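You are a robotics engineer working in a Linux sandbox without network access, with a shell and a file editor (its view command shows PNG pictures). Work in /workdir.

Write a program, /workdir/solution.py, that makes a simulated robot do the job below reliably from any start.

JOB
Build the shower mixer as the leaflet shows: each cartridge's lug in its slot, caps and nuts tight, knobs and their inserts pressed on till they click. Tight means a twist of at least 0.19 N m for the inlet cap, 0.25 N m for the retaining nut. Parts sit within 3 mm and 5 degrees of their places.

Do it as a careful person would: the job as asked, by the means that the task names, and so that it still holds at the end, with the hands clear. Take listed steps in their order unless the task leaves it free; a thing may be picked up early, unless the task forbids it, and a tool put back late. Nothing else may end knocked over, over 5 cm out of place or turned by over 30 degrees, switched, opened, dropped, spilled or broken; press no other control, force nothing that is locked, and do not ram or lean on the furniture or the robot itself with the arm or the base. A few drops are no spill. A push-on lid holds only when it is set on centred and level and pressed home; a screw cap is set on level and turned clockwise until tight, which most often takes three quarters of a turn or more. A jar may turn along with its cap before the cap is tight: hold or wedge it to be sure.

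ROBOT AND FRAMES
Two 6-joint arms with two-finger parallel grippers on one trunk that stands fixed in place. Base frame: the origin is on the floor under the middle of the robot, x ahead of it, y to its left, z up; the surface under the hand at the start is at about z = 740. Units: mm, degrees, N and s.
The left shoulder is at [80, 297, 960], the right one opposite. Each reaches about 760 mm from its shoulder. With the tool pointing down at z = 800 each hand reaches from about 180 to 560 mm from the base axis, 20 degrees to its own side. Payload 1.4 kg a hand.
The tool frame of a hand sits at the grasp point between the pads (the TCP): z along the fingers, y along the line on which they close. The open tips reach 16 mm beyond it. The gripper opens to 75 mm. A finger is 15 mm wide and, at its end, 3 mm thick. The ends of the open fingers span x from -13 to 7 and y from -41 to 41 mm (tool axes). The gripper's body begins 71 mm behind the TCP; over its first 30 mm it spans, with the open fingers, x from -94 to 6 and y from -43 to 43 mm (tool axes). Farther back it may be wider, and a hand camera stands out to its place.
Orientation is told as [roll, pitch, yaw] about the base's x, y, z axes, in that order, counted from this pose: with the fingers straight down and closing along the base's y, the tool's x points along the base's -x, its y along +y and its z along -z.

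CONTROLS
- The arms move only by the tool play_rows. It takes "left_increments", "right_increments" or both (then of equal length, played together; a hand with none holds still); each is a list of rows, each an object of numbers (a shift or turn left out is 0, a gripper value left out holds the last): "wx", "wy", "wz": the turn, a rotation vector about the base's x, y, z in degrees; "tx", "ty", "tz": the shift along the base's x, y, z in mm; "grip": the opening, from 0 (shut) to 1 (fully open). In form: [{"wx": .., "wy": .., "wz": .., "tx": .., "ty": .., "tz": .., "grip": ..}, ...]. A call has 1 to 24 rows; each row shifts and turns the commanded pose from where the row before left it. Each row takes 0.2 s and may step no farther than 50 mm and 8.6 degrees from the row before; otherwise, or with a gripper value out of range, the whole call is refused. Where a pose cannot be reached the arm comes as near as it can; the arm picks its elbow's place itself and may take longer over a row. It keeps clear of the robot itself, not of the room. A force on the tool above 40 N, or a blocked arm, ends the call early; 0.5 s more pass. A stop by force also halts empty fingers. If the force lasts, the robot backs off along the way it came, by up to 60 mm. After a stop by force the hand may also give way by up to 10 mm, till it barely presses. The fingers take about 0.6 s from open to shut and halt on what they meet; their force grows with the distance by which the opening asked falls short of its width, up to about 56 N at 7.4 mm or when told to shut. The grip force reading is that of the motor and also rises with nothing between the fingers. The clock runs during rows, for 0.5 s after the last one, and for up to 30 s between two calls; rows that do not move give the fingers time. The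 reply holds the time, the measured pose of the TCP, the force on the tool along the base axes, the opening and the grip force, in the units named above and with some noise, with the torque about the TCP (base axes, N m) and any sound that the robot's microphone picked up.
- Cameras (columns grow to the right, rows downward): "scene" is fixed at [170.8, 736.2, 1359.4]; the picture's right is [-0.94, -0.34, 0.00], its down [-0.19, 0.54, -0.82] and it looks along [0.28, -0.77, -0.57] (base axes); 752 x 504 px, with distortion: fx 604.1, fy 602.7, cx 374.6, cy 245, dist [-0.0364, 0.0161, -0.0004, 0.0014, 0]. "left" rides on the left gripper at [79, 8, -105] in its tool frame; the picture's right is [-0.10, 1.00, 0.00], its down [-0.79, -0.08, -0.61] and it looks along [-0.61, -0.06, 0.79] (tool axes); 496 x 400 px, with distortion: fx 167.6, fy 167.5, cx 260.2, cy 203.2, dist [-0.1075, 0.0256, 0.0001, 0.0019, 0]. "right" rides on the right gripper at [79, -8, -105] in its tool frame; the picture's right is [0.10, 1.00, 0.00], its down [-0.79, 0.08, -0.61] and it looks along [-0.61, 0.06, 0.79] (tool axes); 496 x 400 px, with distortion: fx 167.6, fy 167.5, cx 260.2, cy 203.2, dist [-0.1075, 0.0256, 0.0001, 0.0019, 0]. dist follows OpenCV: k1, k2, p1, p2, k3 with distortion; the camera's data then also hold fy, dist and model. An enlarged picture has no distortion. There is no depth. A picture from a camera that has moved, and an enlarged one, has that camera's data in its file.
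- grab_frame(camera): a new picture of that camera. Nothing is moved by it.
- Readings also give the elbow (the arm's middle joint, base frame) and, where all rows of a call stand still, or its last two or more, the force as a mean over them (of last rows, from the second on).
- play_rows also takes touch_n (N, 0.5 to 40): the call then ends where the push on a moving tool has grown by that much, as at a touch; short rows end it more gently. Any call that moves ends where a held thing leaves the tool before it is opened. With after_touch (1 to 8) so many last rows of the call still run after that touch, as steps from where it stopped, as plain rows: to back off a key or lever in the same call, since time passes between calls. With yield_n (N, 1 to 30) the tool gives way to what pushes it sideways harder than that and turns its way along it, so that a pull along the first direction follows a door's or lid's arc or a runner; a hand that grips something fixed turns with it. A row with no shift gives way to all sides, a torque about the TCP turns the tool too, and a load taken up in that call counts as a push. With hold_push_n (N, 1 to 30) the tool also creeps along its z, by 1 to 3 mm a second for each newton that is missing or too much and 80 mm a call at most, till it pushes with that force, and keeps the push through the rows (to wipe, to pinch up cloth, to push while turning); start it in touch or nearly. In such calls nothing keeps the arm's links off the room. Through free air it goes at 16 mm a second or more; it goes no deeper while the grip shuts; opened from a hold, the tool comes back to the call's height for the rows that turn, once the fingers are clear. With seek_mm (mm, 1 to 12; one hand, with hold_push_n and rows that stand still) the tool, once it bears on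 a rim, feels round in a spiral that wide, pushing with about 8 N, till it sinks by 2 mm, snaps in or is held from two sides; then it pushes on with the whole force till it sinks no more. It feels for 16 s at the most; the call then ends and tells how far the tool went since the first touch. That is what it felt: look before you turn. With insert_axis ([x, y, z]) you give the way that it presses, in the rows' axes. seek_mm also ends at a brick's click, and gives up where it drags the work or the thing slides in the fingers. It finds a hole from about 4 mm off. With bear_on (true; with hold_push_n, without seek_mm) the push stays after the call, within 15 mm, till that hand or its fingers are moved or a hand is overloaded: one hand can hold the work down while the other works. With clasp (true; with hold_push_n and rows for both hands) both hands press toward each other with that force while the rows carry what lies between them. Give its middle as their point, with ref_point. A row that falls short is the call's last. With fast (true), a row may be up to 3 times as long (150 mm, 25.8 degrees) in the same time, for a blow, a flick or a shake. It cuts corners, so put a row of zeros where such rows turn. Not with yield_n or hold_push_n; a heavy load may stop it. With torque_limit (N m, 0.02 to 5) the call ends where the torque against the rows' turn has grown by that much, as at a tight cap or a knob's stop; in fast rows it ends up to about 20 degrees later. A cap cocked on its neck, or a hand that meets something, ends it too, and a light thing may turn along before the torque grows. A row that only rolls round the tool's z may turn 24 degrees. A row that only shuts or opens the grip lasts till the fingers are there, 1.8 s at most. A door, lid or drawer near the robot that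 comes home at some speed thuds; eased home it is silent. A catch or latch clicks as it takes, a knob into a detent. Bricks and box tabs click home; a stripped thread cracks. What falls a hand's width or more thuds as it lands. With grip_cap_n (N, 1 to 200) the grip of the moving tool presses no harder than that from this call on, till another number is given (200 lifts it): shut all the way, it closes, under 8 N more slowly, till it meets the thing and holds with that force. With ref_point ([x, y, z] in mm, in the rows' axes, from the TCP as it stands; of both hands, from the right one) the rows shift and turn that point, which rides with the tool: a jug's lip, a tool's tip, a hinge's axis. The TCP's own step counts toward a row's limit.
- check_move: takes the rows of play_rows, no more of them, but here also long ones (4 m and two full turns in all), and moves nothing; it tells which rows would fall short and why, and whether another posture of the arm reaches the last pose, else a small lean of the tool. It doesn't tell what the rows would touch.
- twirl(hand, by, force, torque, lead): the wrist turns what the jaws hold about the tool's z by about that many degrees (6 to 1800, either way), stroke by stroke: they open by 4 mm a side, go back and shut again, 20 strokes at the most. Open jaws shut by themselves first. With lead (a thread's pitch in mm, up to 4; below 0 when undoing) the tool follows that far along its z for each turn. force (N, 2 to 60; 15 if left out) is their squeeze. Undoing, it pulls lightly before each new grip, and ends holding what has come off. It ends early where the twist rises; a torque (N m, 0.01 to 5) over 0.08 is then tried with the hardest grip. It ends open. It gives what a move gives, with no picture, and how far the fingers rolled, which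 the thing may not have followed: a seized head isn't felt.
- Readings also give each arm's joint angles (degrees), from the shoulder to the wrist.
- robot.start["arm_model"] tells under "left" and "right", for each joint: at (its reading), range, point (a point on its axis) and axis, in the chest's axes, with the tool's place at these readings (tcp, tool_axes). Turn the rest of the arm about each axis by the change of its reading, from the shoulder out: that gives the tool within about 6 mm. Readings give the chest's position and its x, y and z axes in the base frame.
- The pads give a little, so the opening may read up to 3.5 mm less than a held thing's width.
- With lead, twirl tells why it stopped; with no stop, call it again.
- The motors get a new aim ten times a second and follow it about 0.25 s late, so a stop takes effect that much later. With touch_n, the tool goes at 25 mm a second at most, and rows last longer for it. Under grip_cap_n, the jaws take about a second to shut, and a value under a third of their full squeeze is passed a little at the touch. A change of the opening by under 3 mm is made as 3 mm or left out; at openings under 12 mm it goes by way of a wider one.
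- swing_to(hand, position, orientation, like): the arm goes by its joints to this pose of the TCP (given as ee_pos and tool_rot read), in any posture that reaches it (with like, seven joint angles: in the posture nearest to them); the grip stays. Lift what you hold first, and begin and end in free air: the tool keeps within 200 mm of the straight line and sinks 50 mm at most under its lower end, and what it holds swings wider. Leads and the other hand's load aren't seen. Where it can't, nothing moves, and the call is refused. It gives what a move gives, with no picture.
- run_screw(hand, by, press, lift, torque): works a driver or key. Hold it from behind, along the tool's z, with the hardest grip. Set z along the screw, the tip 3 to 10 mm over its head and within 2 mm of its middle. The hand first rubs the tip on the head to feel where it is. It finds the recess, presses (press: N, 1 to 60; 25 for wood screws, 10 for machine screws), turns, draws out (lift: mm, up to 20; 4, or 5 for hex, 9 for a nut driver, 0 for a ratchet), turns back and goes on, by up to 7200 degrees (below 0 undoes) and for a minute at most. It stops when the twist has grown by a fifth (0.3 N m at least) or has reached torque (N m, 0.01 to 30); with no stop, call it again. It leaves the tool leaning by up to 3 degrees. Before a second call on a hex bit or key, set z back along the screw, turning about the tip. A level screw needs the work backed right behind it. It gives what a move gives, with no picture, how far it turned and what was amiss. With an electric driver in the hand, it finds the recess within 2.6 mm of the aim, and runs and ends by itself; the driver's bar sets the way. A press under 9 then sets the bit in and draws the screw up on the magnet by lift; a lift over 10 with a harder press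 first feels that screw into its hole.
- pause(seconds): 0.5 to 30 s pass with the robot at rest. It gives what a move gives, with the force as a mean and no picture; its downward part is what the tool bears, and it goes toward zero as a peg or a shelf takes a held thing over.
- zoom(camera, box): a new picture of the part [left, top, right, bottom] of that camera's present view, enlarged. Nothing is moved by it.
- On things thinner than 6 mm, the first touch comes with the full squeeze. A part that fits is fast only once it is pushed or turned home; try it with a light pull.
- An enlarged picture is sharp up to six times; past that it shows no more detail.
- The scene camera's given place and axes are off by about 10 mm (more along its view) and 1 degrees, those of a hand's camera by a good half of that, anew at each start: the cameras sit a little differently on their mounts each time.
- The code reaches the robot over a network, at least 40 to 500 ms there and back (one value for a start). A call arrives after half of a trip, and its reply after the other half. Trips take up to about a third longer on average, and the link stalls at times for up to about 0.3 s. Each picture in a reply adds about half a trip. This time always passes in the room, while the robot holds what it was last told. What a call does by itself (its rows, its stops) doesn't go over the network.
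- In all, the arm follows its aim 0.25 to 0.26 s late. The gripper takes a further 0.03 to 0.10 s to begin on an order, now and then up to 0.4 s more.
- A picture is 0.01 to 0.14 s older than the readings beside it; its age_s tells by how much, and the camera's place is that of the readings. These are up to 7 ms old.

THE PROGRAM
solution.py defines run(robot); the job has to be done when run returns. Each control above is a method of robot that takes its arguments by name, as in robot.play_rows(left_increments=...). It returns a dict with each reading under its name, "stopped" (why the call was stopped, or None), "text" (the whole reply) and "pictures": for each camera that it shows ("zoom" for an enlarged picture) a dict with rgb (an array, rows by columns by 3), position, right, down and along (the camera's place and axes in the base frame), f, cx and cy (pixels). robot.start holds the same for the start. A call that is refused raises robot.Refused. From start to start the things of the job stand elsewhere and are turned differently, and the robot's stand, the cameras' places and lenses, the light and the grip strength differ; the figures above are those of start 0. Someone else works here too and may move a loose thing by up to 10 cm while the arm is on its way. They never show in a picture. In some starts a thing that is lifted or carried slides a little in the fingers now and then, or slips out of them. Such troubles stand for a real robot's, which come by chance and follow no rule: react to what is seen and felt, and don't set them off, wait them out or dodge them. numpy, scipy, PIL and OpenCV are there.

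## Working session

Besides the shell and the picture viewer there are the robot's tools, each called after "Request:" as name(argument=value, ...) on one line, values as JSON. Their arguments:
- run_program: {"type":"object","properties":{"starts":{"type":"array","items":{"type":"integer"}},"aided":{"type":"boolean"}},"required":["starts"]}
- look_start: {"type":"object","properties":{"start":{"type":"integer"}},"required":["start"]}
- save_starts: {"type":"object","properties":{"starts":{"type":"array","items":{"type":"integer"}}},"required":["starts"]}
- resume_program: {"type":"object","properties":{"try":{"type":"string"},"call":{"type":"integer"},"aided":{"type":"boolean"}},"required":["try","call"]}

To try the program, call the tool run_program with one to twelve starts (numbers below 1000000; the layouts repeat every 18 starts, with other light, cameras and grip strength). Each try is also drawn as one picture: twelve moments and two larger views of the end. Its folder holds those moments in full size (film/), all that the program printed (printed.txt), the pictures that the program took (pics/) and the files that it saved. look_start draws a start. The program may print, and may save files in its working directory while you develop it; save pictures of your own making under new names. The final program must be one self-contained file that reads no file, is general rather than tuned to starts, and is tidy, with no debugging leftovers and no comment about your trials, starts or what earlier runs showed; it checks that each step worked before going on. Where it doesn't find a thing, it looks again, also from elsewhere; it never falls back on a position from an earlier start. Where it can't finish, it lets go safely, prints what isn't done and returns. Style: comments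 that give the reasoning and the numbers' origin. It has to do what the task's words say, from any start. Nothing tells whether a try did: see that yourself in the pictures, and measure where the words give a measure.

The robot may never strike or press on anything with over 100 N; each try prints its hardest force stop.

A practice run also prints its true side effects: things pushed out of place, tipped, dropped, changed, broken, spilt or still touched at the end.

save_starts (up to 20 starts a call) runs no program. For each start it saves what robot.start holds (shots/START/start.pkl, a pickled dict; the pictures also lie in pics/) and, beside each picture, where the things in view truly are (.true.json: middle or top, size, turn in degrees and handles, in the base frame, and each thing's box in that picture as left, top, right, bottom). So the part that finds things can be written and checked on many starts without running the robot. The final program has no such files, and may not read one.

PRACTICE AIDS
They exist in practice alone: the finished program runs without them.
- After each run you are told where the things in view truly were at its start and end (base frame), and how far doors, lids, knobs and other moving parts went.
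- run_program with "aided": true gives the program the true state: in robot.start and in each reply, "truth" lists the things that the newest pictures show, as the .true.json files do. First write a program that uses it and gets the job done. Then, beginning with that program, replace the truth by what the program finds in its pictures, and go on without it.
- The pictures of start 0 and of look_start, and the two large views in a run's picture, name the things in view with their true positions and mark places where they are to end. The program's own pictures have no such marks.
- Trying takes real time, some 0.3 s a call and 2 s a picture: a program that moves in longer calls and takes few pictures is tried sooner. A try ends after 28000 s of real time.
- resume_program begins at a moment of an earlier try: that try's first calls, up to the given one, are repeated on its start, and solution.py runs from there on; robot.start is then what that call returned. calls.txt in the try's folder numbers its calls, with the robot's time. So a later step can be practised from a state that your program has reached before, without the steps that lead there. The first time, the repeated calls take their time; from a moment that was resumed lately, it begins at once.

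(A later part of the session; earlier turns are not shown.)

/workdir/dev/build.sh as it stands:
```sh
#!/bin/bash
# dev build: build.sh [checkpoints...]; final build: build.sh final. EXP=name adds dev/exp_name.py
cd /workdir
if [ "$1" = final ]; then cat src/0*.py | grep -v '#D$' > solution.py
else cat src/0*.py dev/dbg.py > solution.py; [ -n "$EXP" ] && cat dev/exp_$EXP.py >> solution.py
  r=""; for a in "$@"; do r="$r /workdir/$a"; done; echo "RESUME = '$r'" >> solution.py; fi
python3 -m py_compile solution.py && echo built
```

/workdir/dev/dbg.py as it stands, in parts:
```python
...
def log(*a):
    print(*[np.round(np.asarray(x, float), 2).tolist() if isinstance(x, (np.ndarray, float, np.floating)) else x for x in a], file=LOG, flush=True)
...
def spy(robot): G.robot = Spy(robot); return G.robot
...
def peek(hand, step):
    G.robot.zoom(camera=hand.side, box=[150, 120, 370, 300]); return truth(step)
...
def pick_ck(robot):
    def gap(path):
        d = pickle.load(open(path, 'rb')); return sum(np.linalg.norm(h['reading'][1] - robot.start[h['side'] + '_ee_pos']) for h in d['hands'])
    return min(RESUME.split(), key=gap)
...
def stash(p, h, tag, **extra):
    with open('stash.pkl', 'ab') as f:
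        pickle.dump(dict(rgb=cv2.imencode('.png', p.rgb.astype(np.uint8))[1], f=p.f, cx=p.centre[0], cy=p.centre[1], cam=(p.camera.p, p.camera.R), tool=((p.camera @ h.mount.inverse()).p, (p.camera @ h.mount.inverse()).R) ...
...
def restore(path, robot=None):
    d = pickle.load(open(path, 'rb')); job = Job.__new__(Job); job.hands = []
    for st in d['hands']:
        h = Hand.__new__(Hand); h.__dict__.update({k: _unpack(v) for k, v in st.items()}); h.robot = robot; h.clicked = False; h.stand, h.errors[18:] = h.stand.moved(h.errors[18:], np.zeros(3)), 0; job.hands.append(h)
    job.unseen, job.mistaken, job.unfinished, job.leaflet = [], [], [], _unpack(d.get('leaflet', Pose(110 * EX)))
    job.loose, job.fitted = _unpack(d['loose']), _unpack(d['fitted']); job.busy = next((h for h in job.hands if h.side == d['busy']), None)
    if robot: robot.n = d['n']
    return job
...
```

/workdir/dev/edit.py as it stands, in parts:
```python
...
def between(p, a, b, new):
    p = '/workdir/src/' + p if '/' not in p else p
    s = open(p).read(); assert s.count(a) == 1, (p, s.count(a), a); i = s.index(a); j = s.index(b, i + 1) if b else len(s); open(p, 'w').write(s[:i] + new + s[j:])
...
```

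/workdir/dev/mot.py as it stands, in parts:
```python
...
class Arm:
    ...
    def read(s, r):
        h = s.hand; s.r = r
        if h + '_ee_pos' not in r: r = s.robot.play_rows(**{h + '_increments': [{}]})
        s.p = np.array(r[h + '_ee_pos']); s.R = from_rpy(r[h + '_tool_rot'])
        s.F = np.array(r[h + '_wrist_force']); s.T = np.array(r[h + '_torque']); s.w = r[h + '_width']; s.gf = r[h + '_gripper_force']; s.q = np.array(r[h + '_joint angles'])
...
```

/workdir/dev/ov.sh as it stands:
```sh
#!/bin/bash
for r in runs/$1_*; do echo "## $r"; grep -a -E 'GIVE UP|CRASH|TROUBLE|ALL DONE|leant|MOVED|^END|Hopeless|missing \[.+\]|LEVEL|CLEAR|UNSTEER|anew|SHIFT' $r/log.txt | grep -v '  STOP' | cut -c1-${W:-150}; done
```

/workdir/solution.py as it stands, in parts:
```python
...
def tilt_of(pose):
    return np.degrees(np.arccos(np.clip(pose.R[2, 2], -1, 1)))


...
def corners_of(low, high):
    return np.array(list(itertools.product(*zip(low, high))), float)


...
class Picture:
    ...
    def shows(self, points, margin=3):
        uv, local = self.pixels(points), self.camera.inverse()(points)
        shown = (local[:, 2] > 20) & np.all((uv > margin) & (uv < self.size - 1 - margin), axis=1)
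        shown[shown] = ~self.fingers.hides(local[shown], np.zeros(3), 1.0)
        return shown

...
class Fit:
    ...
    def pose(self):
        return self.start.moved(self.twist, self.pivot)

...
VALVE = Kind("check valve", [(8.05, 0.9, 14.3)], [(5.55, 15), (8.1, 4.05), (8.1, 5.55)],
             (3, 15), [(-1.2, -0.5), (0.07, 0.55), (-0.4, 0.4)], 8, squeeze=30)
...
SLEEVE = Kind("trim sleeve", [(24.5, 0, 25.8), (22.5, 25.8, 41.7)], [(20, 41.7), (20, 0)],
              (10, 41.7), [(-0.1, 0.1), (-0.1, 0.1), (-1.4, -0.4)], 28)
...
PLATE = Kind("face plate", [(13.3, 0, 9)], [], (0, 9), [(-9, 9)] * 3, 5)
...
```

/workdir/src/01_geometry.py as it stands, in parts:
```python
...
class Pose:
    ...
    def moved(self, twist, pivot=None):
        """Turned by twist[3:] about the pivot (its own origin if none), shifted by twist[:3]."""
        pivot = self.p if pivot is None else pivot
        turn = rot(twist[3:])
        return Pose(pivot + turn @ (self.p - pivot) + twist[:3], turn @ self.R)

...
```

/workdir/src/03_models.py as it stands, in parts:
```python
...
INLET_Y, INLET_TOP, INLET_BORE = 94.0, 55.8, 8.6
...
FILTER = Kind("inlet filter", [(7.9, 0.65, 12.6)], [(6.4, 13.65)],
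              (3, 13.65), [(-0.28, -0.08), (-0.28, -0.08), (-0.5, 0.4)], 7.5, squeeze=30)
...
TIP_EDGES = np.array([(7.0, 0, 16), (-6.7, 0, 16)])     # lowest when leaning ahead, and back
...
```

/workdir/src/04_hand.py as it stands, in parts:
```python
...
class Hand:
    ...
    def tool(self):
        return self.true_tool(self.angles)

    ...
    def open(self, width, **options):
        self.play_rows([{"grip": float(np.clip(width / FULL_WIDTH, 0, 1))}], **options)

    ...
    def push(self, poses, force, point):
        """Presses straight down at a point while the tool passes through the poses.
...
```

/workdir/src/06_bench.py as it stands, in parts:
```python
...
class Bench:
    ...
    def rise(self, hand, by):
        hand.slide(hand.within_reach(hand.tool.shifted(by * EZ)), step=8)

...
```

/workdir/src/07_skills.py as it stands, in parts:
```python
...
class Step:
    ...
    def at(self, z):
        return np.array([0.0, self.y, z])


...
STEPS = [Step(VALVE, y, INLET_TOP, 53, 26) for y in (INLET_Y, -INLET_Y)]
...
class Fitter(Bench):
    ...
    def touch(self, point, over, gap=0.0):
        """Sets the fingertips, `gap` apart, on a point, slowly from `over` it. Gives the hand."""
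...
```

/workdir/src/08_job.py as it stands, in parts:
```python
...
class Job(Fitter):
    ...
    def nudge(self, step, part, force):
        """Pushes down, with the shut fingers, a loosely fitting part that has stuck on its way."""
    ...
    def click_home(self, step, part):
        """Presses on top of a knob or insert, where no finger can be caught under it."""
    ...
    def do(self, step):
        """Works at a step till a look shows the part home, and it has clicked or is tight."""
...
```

View /workdir/tmp/m.png

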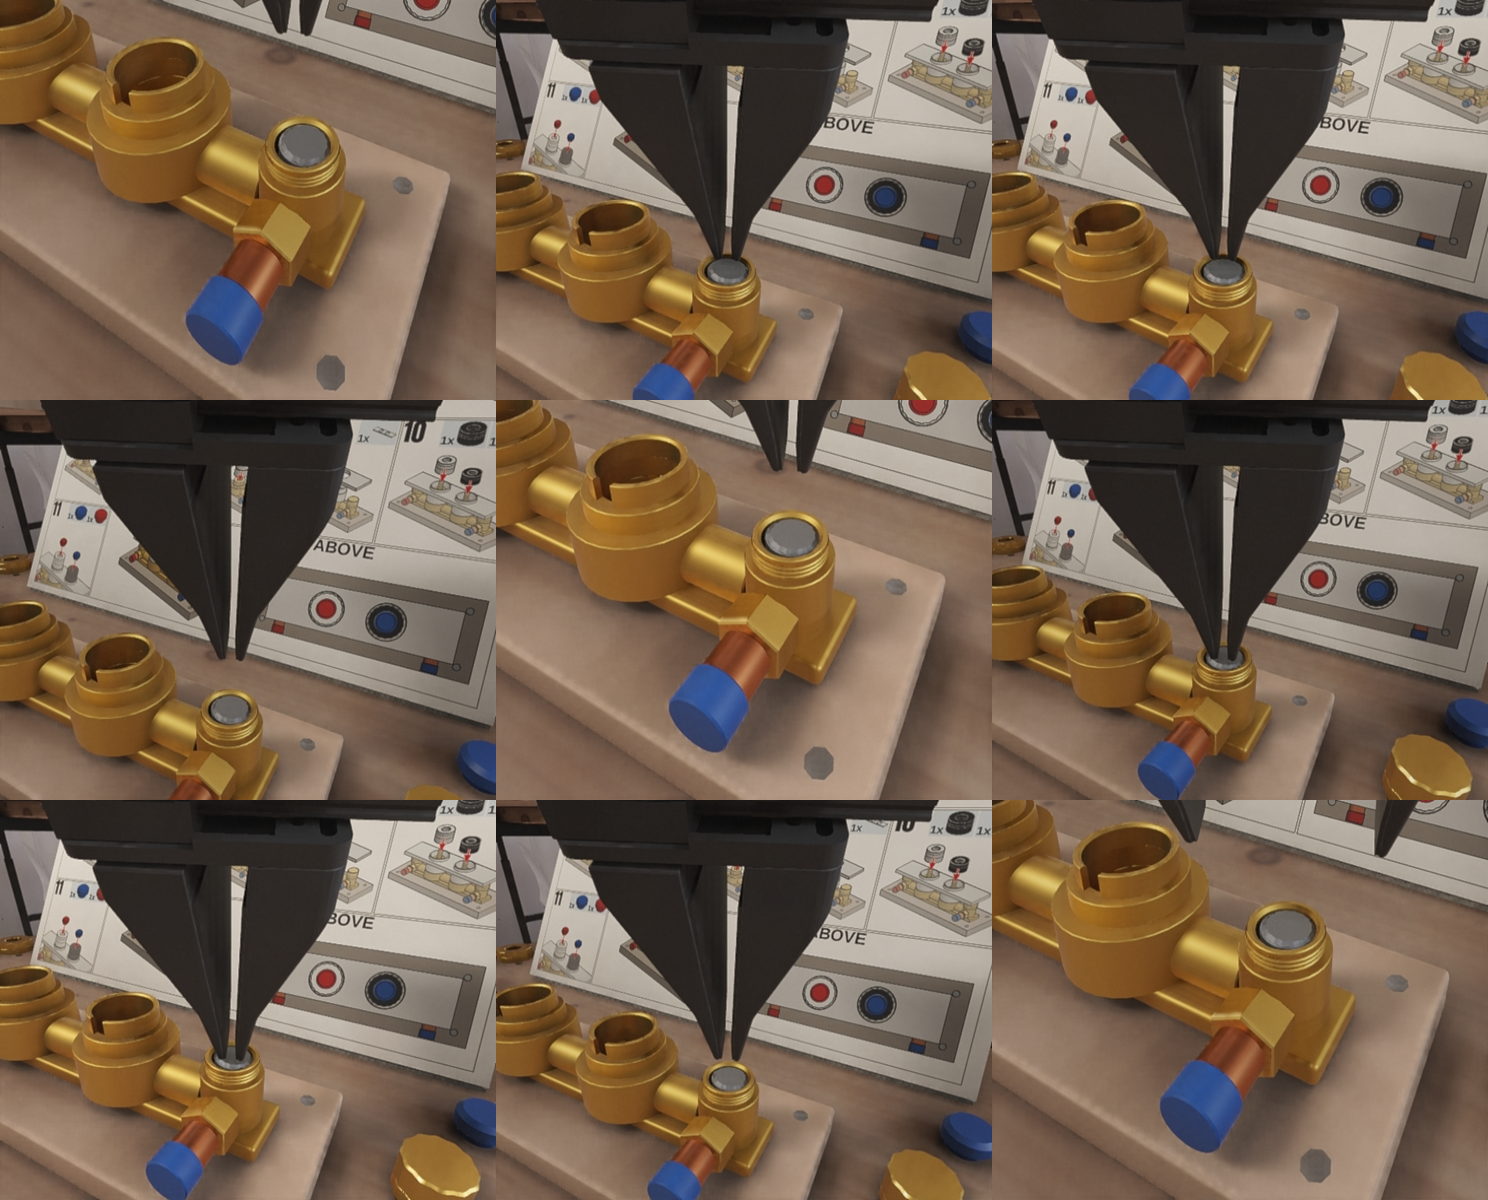

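```bash
cd /workdir; for r in runs/0[4-7]*_start*; do [ -f $r/log.txt ] || continue; l=$(awk '/=== STEP 1 /,/=== STEP 2 /' $r/log.txt | grep -a -E "^ depth" | tail -1 | grep -a -o -E "T \[.*" | tr '\n' ' ');  l0=$(awk '/=== STEP 0 /,/=== STEP 1 /' $r/log.txt | grep -a -E "^ depth" | tail -1 | grep -a -o -E "T \[.*" | tr '\n' ' '); [ -n "$l$l0" ] && echo "$r $l0 | $l"; done; python3 - <<'EOF'
import pickle
f=open('/workdir/runs/076_start43/stash.pkl','rb')
d=pickle.load(f)
for t in d['all']:
    if 'filter' in t['name'] or 'valve' in t['name']: print(t)
EOF
```

```text
runs/045_start0 T [570, 134, 26.0]/-84.0/0  | T [570, 134, 26.0]/-84.0/0 [570, -54, 26.0]/106.0/0 
runs/045_start1 T [520, 84, 26.0]/-66.0/0  | T [520, -104, 26.0]/-18.0/0 [520, 84, 26.0]/-66.0/0 
runs/045_start2 T [570, 134, 26.0]/60.0/0  | T [570, -54, 26.0]/122.0/0 [570, 134, 26.0]/60.0/0 
runs/046_start0 T [570, 134, 26.0]/-81.0/0  | T [570, 134, 26.0]/-81.0/0 [570, -54, 26.0]/154.0/0 
runs/046_start3 T [570, 134, 26.0]/33.0/0  | T [570, 134, 26.0]/33.0/0 [570, -54, 26.0]/47.0/0 
runs/046_start4 T [570, 134, 26.0]/43.0/0  | T [570, -54, 26.0]/103.0/0 [570, 134, 26.0]/43.0/0 
runs/046_start5 T [570, 34, 26.0]/15.0/0  | T [570, 34, 26.0]/15.0/0 [570, -154, 26.0]/-20.0/0 
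runs/054_start0 T [570, 134, 26.0]/-80.0/0  | T [570, 134, 26.0]/-80.0/0 [570, -53, 26.0]/103.0/0 
runs/054_start1 T [520, 84, 26.0]/-44.0/0  | T [520, -104, 26.0]/-26.0/0 [520, 84, 26.0]/-44.0/0 
runs/054_start2 T [570, 134, 26.0]/45.0/0  | T [570, -54, 26.0]/116.0/0 [570, 134, 26.0]/45.0/0 
runs/054_start3 T [570, 134, 26.0]/23.0/0  | T [570, 134, 26.0]/23.0/0 [570, -54, 26.0]/43.0/0 
runs/054_start4 T [570, 134, 26.0]/42.0/0  | T [570, -54, 26.0]/101.0/0 [570, 134, 26.0]/42.0/0 
runs/054_start5 T [570, 34, 26.0]/3.0/0  | T [570, 34, 26.0]/3.0/0 [570, -154, 26.0]/-56.0/0 
runs/055_start11 T [520, 134, 26.0]/136.0/0  | T [520, -54, 26.0]/-143.0/0 [520, 134, 26.0]/136.0/0 
runs/055_start13 T [570, 134, 26.0]/121.0/0  | 
runs/055_start14 T [372, 90, 0.0]/122.0/180 [520, 34, 26.0]/-43.0/0  | 
runs/055_start15 T [520, 184, 26.0]/-42.0/0  | T [520, 184, 26.0]/-42.0/0 [520, -4, 26.0]/-171.0/0 
runs/055_start16 T [520, 84, 26.0]/78.0/0  | T [520, -104, 26.0]/-19.0/0 [520, 84, 26.0]/78.0/0 
runs/055_start17 T [520, 84, 26.0]/-153.0/0  | T [520, -103, 26.0]/-106.0/0 [520, 84, 26.0]/-153.0/0 
runs/055_start6 T [520, 184, 26.0]/150.0/0  | T [520, -4, 26.0]/87.0/0 [520, 184, 26.0]/150.0/0 
runs/055_start7 T [521, 84, 26.0]/46.0/0  | T [520, -104, 26.0]/134.0/0 [521, 84, 26.0]/46.0/0 
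runs/055_start9 T [520, 84, 26.0]/139.0/0  | T [520, 84, 26.0]/139.0/0 [520, -103, 26.0]/52.0/0 
runs/074_start23  | T [571, 34, 26.0]/-15.0/0 [570, -154, 26.0]/-21.0/0 
{'name': 'inlet filter', 'centre': [520.0, 84.0, 789.0], 'size': [16.0, 16.0, 14.0], 'yaw': -68.0, 'tilt': 2, 'foot_top_z': [782.0, 796.0]}
{'name': 'inlet filter', 'centre': [521.0, -104.0, 788.0], 'size': [16.0, 16.0, 14.0], 'yaw': 94.0, 'tilt': 4, 'foot_top_z': [781.0, 796.0]}
```

```bash
cd /workdir; cat > dev/exp_level.py <<'EOF'

def dev_run(robot):
    robot = spy(robot); job = restore(pick_ck(robot), robot)
    try:
        step = STEPS[3]; kind = FILTER
        part = job.fitted.pop()
        point = step.at(INLET_TOP)
        hand = job.touch(point, 6, 4)
        log('touched', hand.width, hand.tool(TIP_EDGES[0]) - point, hand.force, peek(hand, step))
        turns = np.r_[0:-16:-3, -15:16:3]
        for force in (5, 9, 14):
            poses = [hand.tool.moved(np.r_[0, 0, 0, 0, 0, turn], point) for turn in np.r_[turns, 15:-1:-3]]
            hand.push(poses, force, point)
            log('pushed', force, hand.tool(TIP_EDGES[0]) - point, hand.force, peek(hand, step))
        job.rise(hand, 12)
        log('risen', peek(hand, step))
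    except Exception:
        import traceback; log('END', traceback.format_exc())
EOF
EXP=level dev/build.sh runs/073_start43/ck4.pkl
```

```text
built
```

Request:
resume_program(try="073_start43", call=229, aided=true)

```text
start 43: the program ran to its end; ended at 364 s after 20 calls; force stops 0; side effects: none; picture: runs/077_start43/film.png
truly, at the start (base frame, mm): check valve middle [307.0, 104.0, 748.0], turned 169.0 degrees; inlet filter middle [267.0, -23.0, 747.0], turned -123.0 degrees; check valve middle [491.0, 198.0, 748.0], turned 50.0 degrees; inlet filter middle [589.0, -147.0, 747.0], turned 56.0 degrees; thermostatic cartridge middle [388.0, 207.0, 780.0], turned -49.0 degrees; trim sleeve middle [317.0, 200.0, 761.0], turned -169.0 degrees; diverter cartridge middle [423.0, -130.0, 774.0], turned -119.0 degrees; trim sleeve middle [360.0, -318.0, 761.0], turned -3.0 degrees; temperature stop ring middle [470.0, 142.0, 745.0], turned 33.0 degrees; face plate middle [392.0, 40.0, 744.0], turned -92.0 degrees; inlet cap middle [541.0, -189.0, 750.0], turned 109.0 degrees; inlet cap middle [354.0, -124.0, 750.0], turned 120.0 degrees; retaining nut middle [661.0, 276.0, 746.0], turned 89.0 degrees; temperature knob middle [573.0, 227.0, 756.0], turned 154.0 degrees; knob insert middle [454.0, 249.0, 748.0], turned -106.0 degrees; retaining nut middle [406.0, -195.0, 746.0], turned 169.0 degrees
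truly, at the end (base frame, mm): inlet filter middle [520.0, 84.0, 789.0], turned -68.0 degrees; inlet filter middle [521.0, -104.0, 788.0], turned 93.0 degrees; thermostatic cartridge middle [388.0, 207.0, 780.0], turned -49.0 degrees; trim sleeve middle [317.0, 200.0, 761.0], turned -169.0 degrees; diverter cartridge middle [423.0, -130.0, 774.0], turned -119.0 degrees; trim sleeve middle [360.0, -318.0, 761.0], turned -3.0 degrees; temperature stop ring middle [470.0, 142.0, 745.0], turned 33.0 degrees; face plate middle [392.0, 40.0, 744.0], turned -92.0 degrees; inlet cap middle [541.0, -189.0, 750.0], turned 109.0 degrees; inlet cap middle [354.0, -124.0, 750.0], turned 120.0 degrees; retaining nut middle [661.0, 276.0, 746.0], turned 89.0 degrees; temperature knob middle [573.0, 227.0, 756.0], turned 154.0 degrees; knob insert middle [454.0, 249.0, 748.0], turned -106.0 degrees; retaining nut middle [406.0, -195.0, 746.0], turned 169.0 degrees; flow knob middle [598.0, -278.0, 753.0], turned 160.0 degrees; knob insert middle [588.0, -212.0, 748.0], turned -89.0 degrees
```

```bash
cd /workdir; r=$(ls -d runs/0* | tail -1); echo $r; grep -a -v -E "^ +\[s|steered" $r/log.txt | cut -c1-200
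```

```text
runs/077_start43
 fix right 0.67 1383 [-0.14, -1.43, -0.4, 0.08, 0.39, -0.13]
touched 4.1 [-0.23, 0.75, 1.67] [-0.7, 0.5, 6.2] T [520, 84, 42.0]/-68.0/2 [521, -104, 41.0]/93.0/4
pushed 5 [0.48, 2.14, 1.8] [-1.1, -0.4, 2.2] T [520, 84, 42.0]/-68.0/2 [521, -104, 41.0]/93.0/2
pushed 9 [1.13, 2.67, 1.82] [0.0, -1.3, 2.1] T [520, 84, 42.0]/-68.0/2 [521, -104, 41.0]/93.0/0
pushed 14 [1.6, 3.67, 1.65] [-0.4, 0.7, 2.9] T [520, 84, 42.0]/-68.0/2 [521, -104, 41.0]/93.0/0
risen T [520, 84, 42.0]/-68.0/2 [521, -104, 41.0]/93.0/0
```

```bash
cd /workdir; cp -r src old/src_077; python3 - <<'EOF'
exec(open('dev/edit.py').read())
between(J, '    def nudge(', '    def click_home(', '''    def nudge(self, step, part, force):
        """Pushes down, with the fingertips, a loosely fitting part that has stuck on its way."""
        kind = step.kind
        points = corners_of((0, -70, 9), (0, 70, 9)) if kind is PLATE else kind.patch
        points = part.pose(kind.patch * (2.1, 2.1, 1) if kind is SLEEVE else points)
        point, over, gap, turns = points[points[:, 2].argmax()], 4, 0, np.zeros(16)
        if kind in (VALVE, FILTER):
            # From as high as it can stand, to flush with the rim. Turning to and fro frees a wedge.
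            point, over = step.at(INLET_TOP), kind.height + 2
            turns = np.r_[0:-15:-3, -15:15:3, 15:-1:-3]
        if kind is FILTER:      # of two tips apart, one bears on its high side
            gap, force = 4, max(force, 9)
        hand = self.touch(point, over, gap)
        poses = [hand.tool.moved(np.r_[0, 0, 0, 0, 0, turn], point) for turn in turns]
        hand.push(poses, force, point)
        log(' nudged', force, hand.tool(TIP_EDGES[0]) - point, peek(hand, step))  #D
        self.rise(hand, 30)

''')
between(J, '    @staticmethod\n    def is_home(', '    def do(', '''    @staticmethod
    def is_home(step, part, pushes):
        """Parts look 1 to 2 mm higher than they are, and of a seated valve little shows.

        With each push that a part has withstood, such an error is the likelier reason. A filter
        always gets one, since it can wedge in its bore at a slant of 6 degrees, which no picture
        tells. One that stands proud after three is left to its cap, which gets home only by
        pressing it to within 1.5 mm of its seat.
        """
        if step.kind is FILTER and pushes not in (1, 2):
            return pushes > 0
        slack = 12 if step.kind is VALVE else 2.6 + 0.5 * min(pushes, 2)
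        return part.pose.p[2] < step.seat + slack and tilt_of(part.pose) < 4

''')
EOF
cat dev/edit.py; sed -n '/def nudge/,/def click_home/p;/def is_home/,/def do/p' src/08_job.py; dev/build.sh; echo "STOP = 4" >> solution.py
```

```text
def sub(p, a, b):
    p = '/workdir/src/' + p if '/' not in p else p
    s = open(p).read(); assert s.count(a) == 1, (p, s.count(a), a); open(p, 'w').write(s.replace(a, b))
def between(p, a, b, new):
    p = '/workdir/src/' + p if '/' not in p else p
    s = open(p).read(); assert s.count(a) == 1, (p, s.count(a), a); i = s.index(a); j = s.index(b, i + 1) if b else len(s); open(p, 'w').write(s[:i] + new + s[j:])
G, V, M, H, S, B, K, J = '01_geometry.py', '02_vision.py', '03_models.py', '04_hand.py', '05_survey.py', '06_bench.py', '07_skills.py', '08_job.py'
    def nudge(self, step, part, force):
        """Pushes down, with the fingertips, a loosely fitting part that has stuck on its way."""
        kind = step.kind
        points = corners_of((0, -70, 9), (0, 70, 9)) if kind is PLATE else kind.patch
        points = part.pose(kind.patch * (2.1, 2.1, 1) if kind is SLEEVE else points)
        point, over, gap, turns = points[points[:, 2].argmax()], 4, 0, np.zeros(16)
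        if kind in (VALVE, FILTER):
            # From as high as it can stand, to flush with the rim. Turning to and fro frees a wedge.
            point, over = step.at(INLET_TOP), kind.height + 2
            turns = np.r_[0:-15:-3, -15:15:3, 15:-1:-3]
        if kind is FILTER:      # of two tips apart, one bears on its high side
            gap, force = 4, max(force, 9)
        hand = self.touch(point, over, gap)
        poses = [hand.tool.moved(np.r_[0, 0, 0, 0, 0, turn], point) for turn in turns]
        hand.push(poses, force, point)
        log(' nudged', force, hand.tool(TIP_EDGES[0]) - point, peek(hand, step))  #D
        self.rise(hand, 30)

    def click_home(self, step, part):
    def is_home(step, part, pushes):
        """Parts look 1 to 2 mm higher than they are, and of a seated valve little shows.

        With each push that a part has withstood, such an error is the likelier reason. A filter
        always gets one, since it can wedge in its bore at a slant of 6 degrees, which no picture
        tells. One that stands proud after three is left to its cap, which gets home only by
        pressing it to within 1.5 mm of its seat.
        """
        if step.kind is FILTER and pushes not in (1, 2):
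            return pushes > 0
        slack = 12 if step.kind is VALVE else 2.6 + 0.5 * min(pushes, 2)
        return part.pose.p[2] < step.seat + slack and tilt_of(part.pose) < 4

    def do(self, step):
built
```

Request:
run_program(starts=[0,5,16,43,1,3,9], aided=true)

```text
start 0: the program ran to its end; ended at 423 s after 296 calls; force stops 0; side effects: none; picture: runs/078_start0/film.png
truly, at the start (base frame, mm): check valve middle [393.0, 251.0, 748.0], turned -77.0 degrees; inlet filter middle [314.0, 142.0, 747.0], turned 10.0 degrees; check valve middle [501.0, -183.0, 748.0], turned 107.0 degrees; inlet filter middle [382.0, -52.0, 747.0], turned -11.0 degrees; thermostatic cartridge middle [360.0, 203.0, 780.0], turned -5.0 degrees; trim sleeve middle [585.0, 321.0, 761.0], turned -146.0 degrees; diverter cartridge middle [639.0, 24.0, 774.0], turned 0.0 degrees; trim sleeve middle [640.0, -227.0, 761.0], turned -32.0 degrees; temperature stop ring middle [632.0, 219.0, 745.0], turned 90.0 degrees; face plate middle [450.0, 52.0, 744.0], turned 90.0 degrees; inlet cap middle [353.0, -111.0, 750.0], turned -145.0 degrees; inlet cap middle [370.0, -6.0, 750.0], turned -165.0 degrees; retaining nut middle [566.0, 241.0, 746.0], turned -91.0 degrees; temperature knob middle [469.0, 274.0, 756.0], turned 125.0 degrees; knob insert middle [370.0, 306.0, 748.0], turned 172.0 degrees; retaining nut middle [344.0, -197.0, 746.0], turned 71.0 degrees
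truly, at the end (base frame, mm): check valve middle [570.0, 135.0, 774.0], turned -70.0 degrees; inlet filter middle [570.0, 133.0, 788.0], turned 52.0 degrees; check valve middle [570.0, -54.0, 774.0], turned 130.0 degrees; inlet filter middle [570.0, -53.0, 788.0], turned -14.0 degrees; thermostatic cartridge middle [360.0, 203.0, 780.0], turned -5.0 degrees; trim sleeve middle [585.0, 321.0, 761.0], turned -146.0 degrees; diverter cartridge middle [639.0, 24.0, 774.0], turned 0.0 degrees; trim sleeve middle [640.0, -227.0, 761.0], turned -32.0 degrees; temperature stop ring middle [632.0, 219.0, 745.0], turned 90.0 degrees; face plate middle [450.0, 52.0, 744.0], turned 90.0 degrees; inlet cap middle [353.0, -111.0, 750.0], turned -145.0 degrees; inlet cap middle [370.0, -6.0, 750.0], turned -165.0 degrees; retaining nut middle [566.0, 241.0, 746.0], turned -91.0 degrees; temperature knob middle [469.0, 274.0, 756.0], turned 125.0 degrees; knob insert middle [370.0, 306.0, 748.0], turned 172.0 degrees; retaining nut middle [344.0, -197.0, 746.0], turned 71.0 degrees

start 5: the program ran to its end; ended at 421 s after 285 calls; force stops 0; side effects: none; picture: runs/078_start5/film.png
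truly, at the start (base frame, mm): check valve middle [512.0, 193.0, 748.0], turned 2.0 degrees; inlet filter middle [416.0, -331.0, 747.0], turned 8.0 degrees; check valve middle [547.0, 122.0, 748.0], turned -6.0 degrees; inlet filter middle [331.0, -43.0, 747.0], turned 118.0 degrees; thermostatic cartridge middle [482.0, 48.0, 780.0], turned -83.0 degrees; trim sleeve middle [687.0, 232.0, 761.0], turned 107.0 degrees; diverter cartridge middle [362.0, -207.0, 774.0], turned -5.0 degrees; trim sleeve middle [524.0, -334.0, 761.0], turned 15.0 degrees; temperature stop ring middle [407.0, 207.0, 745.0], turned -89.0 degrees; face plate middle [441.0, -131.0, 744.0], turned -85.0 degrees; inlet cap middle [643.0, -52.0, 750.0], turned 114.0 degrees; inlet cap middle [638.0, -122.0, 750.0], turned -128.0 degrees; retaining nut middle [612.0, 100.0, 746.0], turned 157.0 degrees; temperature knob middle [475.0, 126.0, 756.0], turned -43.0 degrees; knob insert middle [614.0, 192.0, 748.0], turned 120.0 degrees; retaining nut middle [629.0, -267.0, 746.0], turned 112.0 degrees
truly, at the end (base frame, mm): inlet filter middle [570.0, -153.0, 788.0], turned 17.0 degrees; check valve middle [570.0, -154.0, 774.0], turned -22.0 degrees; inlet filter middle [570.0, 35.0, 788.0], turned 153.0 degrees; thermostatic cartridge middle [482.0, 48.0, 780.0], turned -83.0 degrees; trim sleeve middle [687.0, 232.0, 761.0], turned 107.0 degrees; diverter cartridge middle [362.0, -207.0, 774.0], turned -5.0 degrees; trim sleeve middle [524.0, -334.0, 761.0], turned 15.0 degrees; temperature stop ring middle [407.0, 207.0, 745.0], turned -89.0 degrees; face plate middle [441.0, -131.0, 744.0], turned -85.0 degrees; inlet cap middle [643.0, -52.0, 750.0], turned 114.0 degrees; inlet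 cap middle [655.0, -147.0, 750.0], turned -127.0 degrees; retaining nut middle [612.0, 100.0, 746.0], turned 157.0 degrees; temperature knob middle [475.0, 126.0, 756.0], turned -43.0 degrees; knob insert middle [614.0, 192.0, 748.0], turned 120.0 degrees; retaining nut middle [629.0, -267.0, 746.0], turned 112.0 degrees; flow knob middle [353.0, -329.0, 753.0], turned -69.0 degrees

start 16: the program ran to its end; ended at 390 s after 266 calls; force stops 0; side effects: none; picture: runs/078_start16/film.png
truly, at the start (base frame, mm): check valve middle [393.0, 182.0, 748.0], turned 8.0 degrees; inlet filter middle [344.0, 166.0, 747.0], turned -113.0 degrees; check valve middle [395.0, 289.0, 748.0], turned 101.0 degrees; inlet filter middle [333.0, -318.0, 747.0], turned -33.0 degrees; thermostatic cartridge middle [296.0, 220.0, 780.0], turned -81.0 degrees; trim sleeve middle [576.0, 182.0, 761.0], turned -72.0 degrees; diverter cartridge middle [584.0, 3.0, 774.0], turned -146.0 degrees; trim sleeve middle [388.0, -156.0, 761.0], turned -86.0 degrees; temperature stop ring middle [437.0, 183.0, 745.0], turned 91.0 degrees; face plate middle [384.0, 7.0, 744.0], turned 87.0 degrees; inlet cap middle [369.0, 228.0, 750.0], turned -104.0 degrees; inlet cap middle [307.0, -33.0, 750.0], turned 54.0 degrees; retaining nut middle [294.0, 58.0, 746.0], turned -108.0 degrees; temperature knob middle [456.0, 243.0, 756.0], turned -94.0 degrees; knob insert middle [556.0, 243.0, 748.0], turned 20.0 degrees; retaining nut middle [315.0, -151.0, 746.0], turned -70.0 degrees
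truly, at the end (base frame, mm): check valve middle [520.0, -104.0, 774.0], turned -28.0 degrees; inlet filter middle [520.0, 84.0, 788.0], turned -126.0 degrees; check valve middle [521.0, 84.0, 774.0], turned 80.0 degrees; inlet filter middle [520.0, -103.0, 788.0], turned -12.0 degrees; thermostatic cartridge middle [296.0, 220.0, 780.0], turned -81.0 degrees; trim sleeve middle [576.0, 182.0, 761.0], turned -72.0 degrees; diverter cartridge middle [584.0, 3.0, 774.0], turned -146.0 degrees; trim sleeve middle [388.0, -156.0, 761.0], turned -86.0 degrees; temperature stop ring middle [437.0, 183.0, 745.0], turned 91.0 degrees; face plate middle [384.0, 7.0, 744.0], turned 87.0 degrees; inlet cap middle [369.0, 228.0, 750.0], turned -104.0 degrees; inlet cap middle [307.0, -33.0, 750.0], turned 54.0 degrees; retaining nut middle [294.0, 58.0, 746.0], turned -108.0 degrees; temperature knob middle [456.0, 243.0, 756.0], turned -94.0 degrees; knob insert middle [556.0, 243.0, 748.0], turned 20.0 degrees; retaining nut middle [315.0, -151.0, 746.0], turned -70.0 degrees

start 43: the program ran to its end; ended at 393 s after 280 calls; force stops 0; side effects: none; picture: runs/078_start43/film.png
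truly, at the start (base frame, mm): check valve middle [307.0, 104.0, 748.0], turned 169.0 degrees; inlet filter middle [267.0, -23.0, 747.0], turned -123.0 degrees; check valve middle [491.0, 198.0, 748.0], turned 50.0 degrees; inlet filter middle [589.0, -147.0, 747.0], turned 56.0 degrees; thermostatic cartridge middle [388.0, 207.0, 780.0], turned -49.0 degrees; trim sleeve middle [317.0, 200.0, 761.0], turned -169.0 degrees; diverter cartridge middle [423.0, -130.0, 774.0], turned -119.0 degrees; trim sleeve middle [360.0, -318.0, 761.0], turned -3.0 degrees; temperature stop ring middle [470.0, 142.0, 745.0], turned 33.0 degrees; face plate middle [392.0, 40.0, 744.0], turned -92.0 degrees; inlet cap middle [541.0, -189.0, 750.0], turned 109.0 degrees; inlet cap middle [354.0, -124.0, 750.0], turned 120.0 degrees; retaining nut middle [661.0, 276.0, 746.0], turned 89.0 degrees; temperature knob middle [573.0, 227.0, 756.0], turned 154.0 degrees; knob insert middle [454.0, 249.0, 748.0], turned -106.0 degrees; retaining nut middle [406.0, -195.0, 746.0], turned 169.0 degrees
truly, at the end (base frame, mm): check valve middle [521.0, -104.0, 774.0], turned 130.0 degrees; inlet filter middle [520.0, 84.0, 788.0], turned -110.0 degrees; check valve middle [520.0, 83.0, 774.0], turned 41.0 degrees; inlet filter middle [520.0, -103.0, 788.0], turned 77.0 degrees; thermostatic cartridge middle [388.0, 207.0, 780.0], turned -49.0 degrees; trim sleeve middle [317.0, 200.0, 761.0], turned -169.0 degrees; diverter cartridge middle [423.0, -130.0, 774.0], turned -119.0 degrees; trim sleeve middle [360.0, -318.0, 761.0], turned -3.0 degrees; temperature stop ring middle [470.0, 142.0, 745.0], turned 33.0 degrees; face plate middle [392.0, 40.0, 744.0], turned -92.0 degrees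; inlet cap middle [541.0, -189.0, 750.0], turned 109.0 degrees; inlet cap middle [354.0, -124.0, 750.0], turned 120.0 degrees; retaining nut middle [661.0, 276.0, 746.0], turned 89.0 degrees; temperature knob middle [573.0, 227.0, 756.0], turned 154.0 degrees; knob insert middle [454.0, 249.0, 748.0], turned -106.0 degrees; retaining nut middle [406.0, -195.0, 746.0], turned 169.0 degrees

start 1: the program ran to its end; ended at 412 s after 272 calls; force stops 0; side effects: none; picture: runs/078_start1/film.png
truly, at the start (base frame, mm): check valve middle [587.0, -49.0, 748.0], turned -37.0 degrees; inlet filter middle [295.0, 68.0, 747.0], turned -144.0 degrees; check valve middle [505.0, 279.0, 748.0], turned -19.0 degrees; inlet filter middle [358.0, 154.0, 747.0], turned 105.0 degrees; thermostatic cartridge middle [617.0, 290.0, 780.0], turned 101.0 degrees; trim sleeve middle [322.0, 253.0, 761.0], turned -141.0 degrees; diverter cartridge middle [349.0, -132.0, 774.0], turned 76.0 degrees; trim sleeve middle [418.0, -178.0, 761.0], turned -86.0 degrees; temperature stop ring middle [316.0, 4.0, 745.0], turned -165.0 degrees; face plate middle [417.0, 5.0, 744.0], turned -90.0 degrees; inlet cap middle [368.0, -267.0, 750.0], turned -32.0 degrees; inlet cap middle [326.0, -67.0, 750.0], turned 88.0 degrees; retaining nut middle [592.0, 228.0, 746.0], turned 86.0 degrees; temperature knob middle [446.0, 242.0, 756.0], turned 83.0 degrees; knob insert middle [357.0, 114.0, 748.0], turned 2.0 degrees; retaining nut middle [440.0, -240.0, 746.0], turned 85.0 degrees
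truly, at the end (base frame, mm): inlet filter middle [521.0, -104.0, 788.0], turned -162.0 degrees; inlet filter middle [521.0, 83.0, 788.0], turned 100.0 degrees; thermostatic cartridge middle [617.0, 290.0, 780.0], turned 101.0 degrees; trim sleeve middle [322.0, 253.0, 761.0], turned -141.0 degrees; diverter cartridge middle [349.0, -132.0, 774.0], turned 76.0 degrees; trim sleeve middle [418.0, -178.0, 761.0], turned -86.0 degrees; temperature stop ring middle [316.0, 4.0, 745.0], turned -165.0 degrees; face plate middle [417.0, 5.0, 744.0], turned -90.0 degrees; inlet cap middle [368.0, -267.0, 750.0], turned -32.0 degrees; inlet cap middle [326.0, -67.0, 750.0], turned 88.0 degrees; retaining nut middle [592.0, 228.0, 746.0], turned 86.0 degrees; temperature knob middle [446.0, 242.0, 756.0], turned 83.0 degrees; knob insert middle [357.0, 114.0, 748.0], turned 2.0 degrees; retaining nut middle [440.0, -240.0, 746.0], turned 85.0 degrees; flow knob middle [286.0, -205.0, 753.0], turned -19.0 degrees; knob insert middle [509.0, -314.0, 748.0], turned -55.0 degrees

start 3: the program ran to its end; ended at 781 s after 435 calls; force stops 0; side effects: none; picture: runs/078_start3/film.png
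truly, at the start (base frame, mm): check valve middle [625.0, 294.0, 748.0], turned 44.0 degrees; inlet filter middle [327.0, 3.0, 747.0], turned 143.0 degrees; check valve middle [632.0, 13.0, 748.0], turned 25.0 degrees; inlet filter middle [475.0, 257.0, 747.0], turned -87.0 degrees; thermostatic cartridge middle [494.0, 44.0, 780.0], turned 130.0 degrees; trim sleeve middle [556.0, 251.0, 761.0], turned 29.0 degrees; diverter cartridge middle [677.0, -209.0, 774.0], turned -166.0 degrees; trim sleeve middle [541.0, -267.0, 761.0], turned -92.0 degrees; temperature stop ring middle [622.0, 216.0, 745.0], turned 93.0 degrees; face plate middle [412.0, 40.0, 744.0], turned -82.0 degrees; inlet cap middle [488.0, -139.0, 750.0], turned 80.0 degrees; inlet cap middle [368.0, -199.0, 750.0], turned -91.0 degrees; retaining nut middle [482.0, 201.0, 746.0], turned 120.0 degrees; temperature knob middle [414.0, 285.0, 756.0], turned 10.0 degrees; knob insert middle [358.0, 214.0, 748.0], turned -16.0 degrees; retaining nut middle [570.0, -189.0, 746.0], turned -180.0 degrees
truly, at the end (base frame, mm): inlet filter middle [570.0, -53.0, 788.0], turned 137.0 degrees; inlet filter middle [569.0, 134.0, 788.0], turned -69.0 degrees; thermostatic cartridge middle [494.0, 44.0, 780.0], turned 130.0 degrees; trim sleeve middle [556.0, 251.0, 761.0], turned 29.0 degrees; diverter cartridge middle [677.0, -209.0, 774.0], turned -166.0 degrees; trim sleeve middle [541.0, -267.0, 761.0], turned -92.0 degrees; temperature stop ring middle [622.0, 216.0, 745.0], turned 93.0 degrees; face plate middle [412.0, 40.0, 744.0], turned -82.0 degrees; inlet cap middle [488.0, -139.0, 750.0], turned 80.0 degrees; inlet cap middle [368.0, -199.0, 750.0], turned -91.0 degrees; retaining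 nut middle [482.0, 201.0, 746.0], turned 120.0 degrees; temperature knob middle [414.0, 285.0, 756.0], turned 10.0 degrees; knob insert middle [358.0, 214.0, 748.0], turned -16.0 degrees; retaining nut middle [570.0, -189.0, 746.0], turned -180.0 degrees; flow knob middle [473.0, -227.0, 753.0], turned -22.0 degrees; knob insert middle [389.0, -125.0, 748.0], turned -9.0 degrees

start 9: the program ran to its end; ended at 375 s after 260 calls; force stops 0; side effects: none; picture: runs/078_start9/film.png
truly, at the start (base frame, mm): check valve middle [285.0, 78.0, 748.0], turned 111.0 degrees; inlet filter middle [295.0, -85.0, 747.0], turned -57.0 degrees; check valve middle [307.0, -230.0, 748.0], turned 61.0 degrees; inlet filter middle [459.0, 32.0, 747.0], turned 93.0 degrees; thermostatic cartridge middle [364.0, 227.0, 780.0], turned 118.0 degrees; trim sleeve middle [629.0, 261.0, 761.0], turned -26.0 degrees; diverter cartridge middle [592.0, -52.0, 774.0], turned 140.0 degrees; trim sleeve middle [447.0, -300.0, 761.0], turned -39.0 degrees; temperature stop ring middle [554.0, 165.0, 745.0], turned -124.0 degrees; face plate middle [400.0, -10.0, 744.0], turned -90.0 degrees; inlet cap middle [321.0, -28.0, 750.0], turned 155.0 degrees; inlet cap middle [336.0, 165.0, 750.0], turned 125.0 degrees; retaining nut middle [453.0, 204.0, 746.0], turned -18.0 degrees; temperature knob middle [465.0, 276.0, 756.0], turned -172.0 degrees; knob insert middle [305.0, 237.0, 748.0], turned 60.0 degrees; retaining nut middle [404.0, -201.0, 746.0], turned 166.0 degrees
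truly, at the end (base frame, mm): check valve middle [520.0, 84.0, 774.0], turned 151.0 degrees; inlet filter middle [520.0, -104.0, 788.0], turned -80.0 degrees; check valve middle [520.0, -104.0, 774.0], turned 45.0 degrees; inlet filter middle [520.0, 84.0, 788.0], turned 69.0 degrees; thermostatic cartridge middle [364.0, 227.0, 780.0], turned 118.0 degrees; trim sleeve middle [629.0, 261.0, 761.0], turned -26.0 degrees; diverter cartridge middle [592.0, -52.0, 774.0], turned 140.0 degrees; trim sleeve middle [447.0, -300.0, 761.0], turned -39.0 degrees; temperature stop ring middle [554.0, 165.0, 745.0], turned -124.0 degrees; face plate middle [400.0, -10.0, 744.0], turned -90.0 degrees; inlet cap middle [321.0, -28.0, 750.0], turned 155.0 degrees; inlet cap middle [336.0, 165.0, 750.0], turned 125.0 degrees; retaining nut middle [453.0, 204.0, 746.0], turned -18.0 degrees; temperature knob middle [465.0, 276.0, 756.0], turned -172.0 degrees; knob insert middle [305.0, 237.0, 748.0], turned 60.0 degrees; retaining nut middle [404.0, -201.0, 746.0], turned 166.0 degrees
```

```bash
cd /workdir; for r in runs/078_*; do echo "## $r"; awk '/=== STEP 2 /,0' $r/log.txt | grep -a -E "^ depth|nudged|TROUBLE|TWIST|binds" | cut -c1-130; done; dev/ov.sh 078 | grep -v END
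```

```text
## runs/078_start0
 binds 14.3
 depth 0.55 [0.0, 94.0, 42.0] T [570, 133, 41.0]/50.0/0
 nudged 9 [-1.92, 1.17, 1.82] T [570, 133, 41.0]/52.0/0
 depth 0.55 [0.0, 94.0, 42.0] T [570, 133, 41.0]/52.0/0
 binds 14.3
 depth 0.56 [0.0, -94.0, 42.0] T [570, 133, 41.0]/52.0/0 [570, -54, 41.0]/-13.0/0
 nudged 9 [1.04, -0.56, 3.03] T [570, 133, 41.0]/52.0/0 [570, -53, 41.0]/-14.0/0
 depth 0.56 [0.0, -94.0, 42.5] T [570, 133, 41.0]/52.0/0 [570, -53, 41.0]/-14.0/0
## runs/078_start1
 binds 14.3
 binds 14.3
 depth 0.52 [0.0, 94.0, 42.0] T [521, 84, 41.0]/101.0/0
 nudged 9 [1.13, 1.72, 2.33] T [521, 83, 41.0]/100.0/0
 depth 0.57 [0.0, 94.0, 42.5] T [521, 83, 41.0]/100.0/0
 binds 14.3
 binds 14.3
 depth 0.52 [0.0, -94.0, 41.5] T [519, -104, 41.0]/-161.0/0 [521, 83, 41.0]/100.0/0
 nudged 9 [2.85, -1.1, 1.92] T [521, -104, 41.0]/-162.0/0 [521, 83, 41.0]/100.0/0
 depth 0.55 [0.0, -94.0, 42.5] T [521, -104, 41.0]/-162.0/0 [521, 83, 41.0]/100.0/0
## runs/078_start16
 binds 14.1
 binds 14.1
 depth 0.68 [0.0, 94.0, 53.5] T [520, 84, 43.0]/-125.0/7
 nudged 9 [1.8, -0.13, 1.46] T [520, 84, 41.0]/-126.0/2
 depth 0.54 [0.0, 94.0, 42.0] T [520, 84, 41.0]/-126.0/2
 binds 14.4
 depth 0.54 [0.0, -94.0, 42.0] T [520, 84, 41.0]/-126.0/2 [520, -104, 41.0]/-14.0/0
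 nudged 9 [2.92, 2.83, 1.42] T [520, 84, 41.0]/-126.0/2 [520, -103, 41.0]/-12.0/1
 depth 0.54 [0.0, -94.0, 42.0] T [520, 84, 41.0]/-126.0/2 [520, -103, 41.0]/-12.0/0
## runs/078_start3
 binds 14.2
 binds 14.2
 binds 14.2
 depth 0.53 [0.0, 94.0, 41.5] T [570, 134, 41.0]/-67.0/0
 nudged 9 [0.73, -1.07, 1.65] T [569, 134, 41.0]/-69.0/0
 depth 0.52 [0.0, 94.0, 41.5] T [569, 134, 41.0]/-69.0/0
 binds 14.2
 depth 0.53 [0.0, -94.0, 42.0] T [570, -53, 41.0]/137.0/0 [569, 134, 41.0]/-69.0/0
 nudged 9 [0.31, 1.81, 2.1] T [570, -53, 41.0]/137.0/0 [569, 134, 41.0]/-69.0/0
 depth 0.55 [0.0, -94.0, 42.0] T [570, -53, 41.0]/137.0/0 [569, 134, 41.0]/-69.0/0
## runs/078_start43
 binds 14.2
 depth 0.51 [0.0, 94.0, 42.0] T [520, 84, 41.0]/-108.0/0
 nudged 9 [0.57, -0.21, 1.86] T [520, 84, 41.0]/-109.0/0
 depth 0.52 [0.0, 94.0, 42.0] T [520, 84, 41.0]/-110.0/0
 binds 14.2
 binds 14.2
 depth 0.54 [0.0, -94.0, 42.0] T [520, 84, 41.0]/-110.0/0 [520, -103, 41.0]/76.0/0
 nudged 9 [2.26, 1.14, 1.7] T [520, 84, 41.0]/-110.0/0 [520, -103, 41.0]/76.0/1
 depth 0.55 [0.0, -94.0, 42.5] T [520, 84, 41.0]/-110.0/0 [520, -103, 41.0]/77.0/0
## runs/078_start5
 binds 14.2
 binds 14.2
 depth 0.65 [0.0, 94.0, 53.5] T [570, 34, 44.0]/155.0/5
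 nudged 9 [1.24, 1.0, 3.38] T [570, 35, 41.0]/153.0/0
 depth 0.5 [0.0, 94.0, 41.5] T [570, 35, 41.0]/153.0/0
 binds 14.4
 depth 0.56 [0.0, -94.0, 42.0] T [570, -153, 41.0]/17.0/0 [570, 35, 41.0]/153.0/0
 nudged 9 [3.18, 1.47, 4.24] T [570, -153, 41.0]/17.0/0 [570, 35, 41.0]/153.0/0
 depth 0.55 [0.0, -94.0, 42.5] T [570, -153, 41.0]/17.0/0 [570, 35, 41.0]/153.0/0
## runs/078_start9
 depth 0.55 [0.0, 94.0, 42.0] T [520, 84, 41.0]/70.0/0
 nudged 9 [-1.75, -0.56, 2.09] T [520, 84, 41.0]/69.0/0
 depth 0.55 [0.0, 94.0, 42.0] T [520, 84, 41.0]/69.0/0
 depth 0.55 [0.0, -94.0, 42.0] T [521, -104, 41.0]/-79.0/0 [520, 84, 41.0]/69.0/0
 nudged 9 [-0.79, 1.73, 2.09] T [520, -104, 41.0]/-80.0/0 [520, 84, 41.0]/69.0/0
 depth 0.55 [0.0, -94.0, 42.0] T [520, -104, 41.0]/-80.0/0 [520, 84, 41.0]/69.0/0
## runs/078_start0
  seen anew check valve 0 0.78 [-54.78, -299.96, 0.0] -0.0
MOVED
## runs/078_start1
## runs/078_start16
## runs/078_start3
TROUBLE the left arm was stopped on its way T [604, 295, -3.0]/81.0/90
SHIFT check valve 90 [33.67, 258.59, 0.0] left 30 0 -8.1 1.91 28.0 [-80.0, 270.0, 0.0] beyond 0
SHIFT check valve 90 [-81.57, 269.45, 0.0] left 44 -70 1.48 -93.57 2.57 [-155.0, 165.0, 0.0] beyond 0
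TROUBLE the left arm was stopped on its way T [493, 307, -3.0]/92.0/90
SHIFT check valve 90 [-79.36, 268.14, 0.0] left 44 -70 3.0 -93.73 2.58 [-155.0, 165.0, 0.0] beyond 0
  seen anew check valve 0 0.78 [-150.77, 158.93, 0.0] -0.0
SHIFT check valve 0 [63.05, -27.01, 0.0] right 44 0 13.4 39.0 8.28 [-225.0, -90.0, 0.0] beyond 4
## runs/078_start43
## runs/078_start5
## runs/078_start9
```

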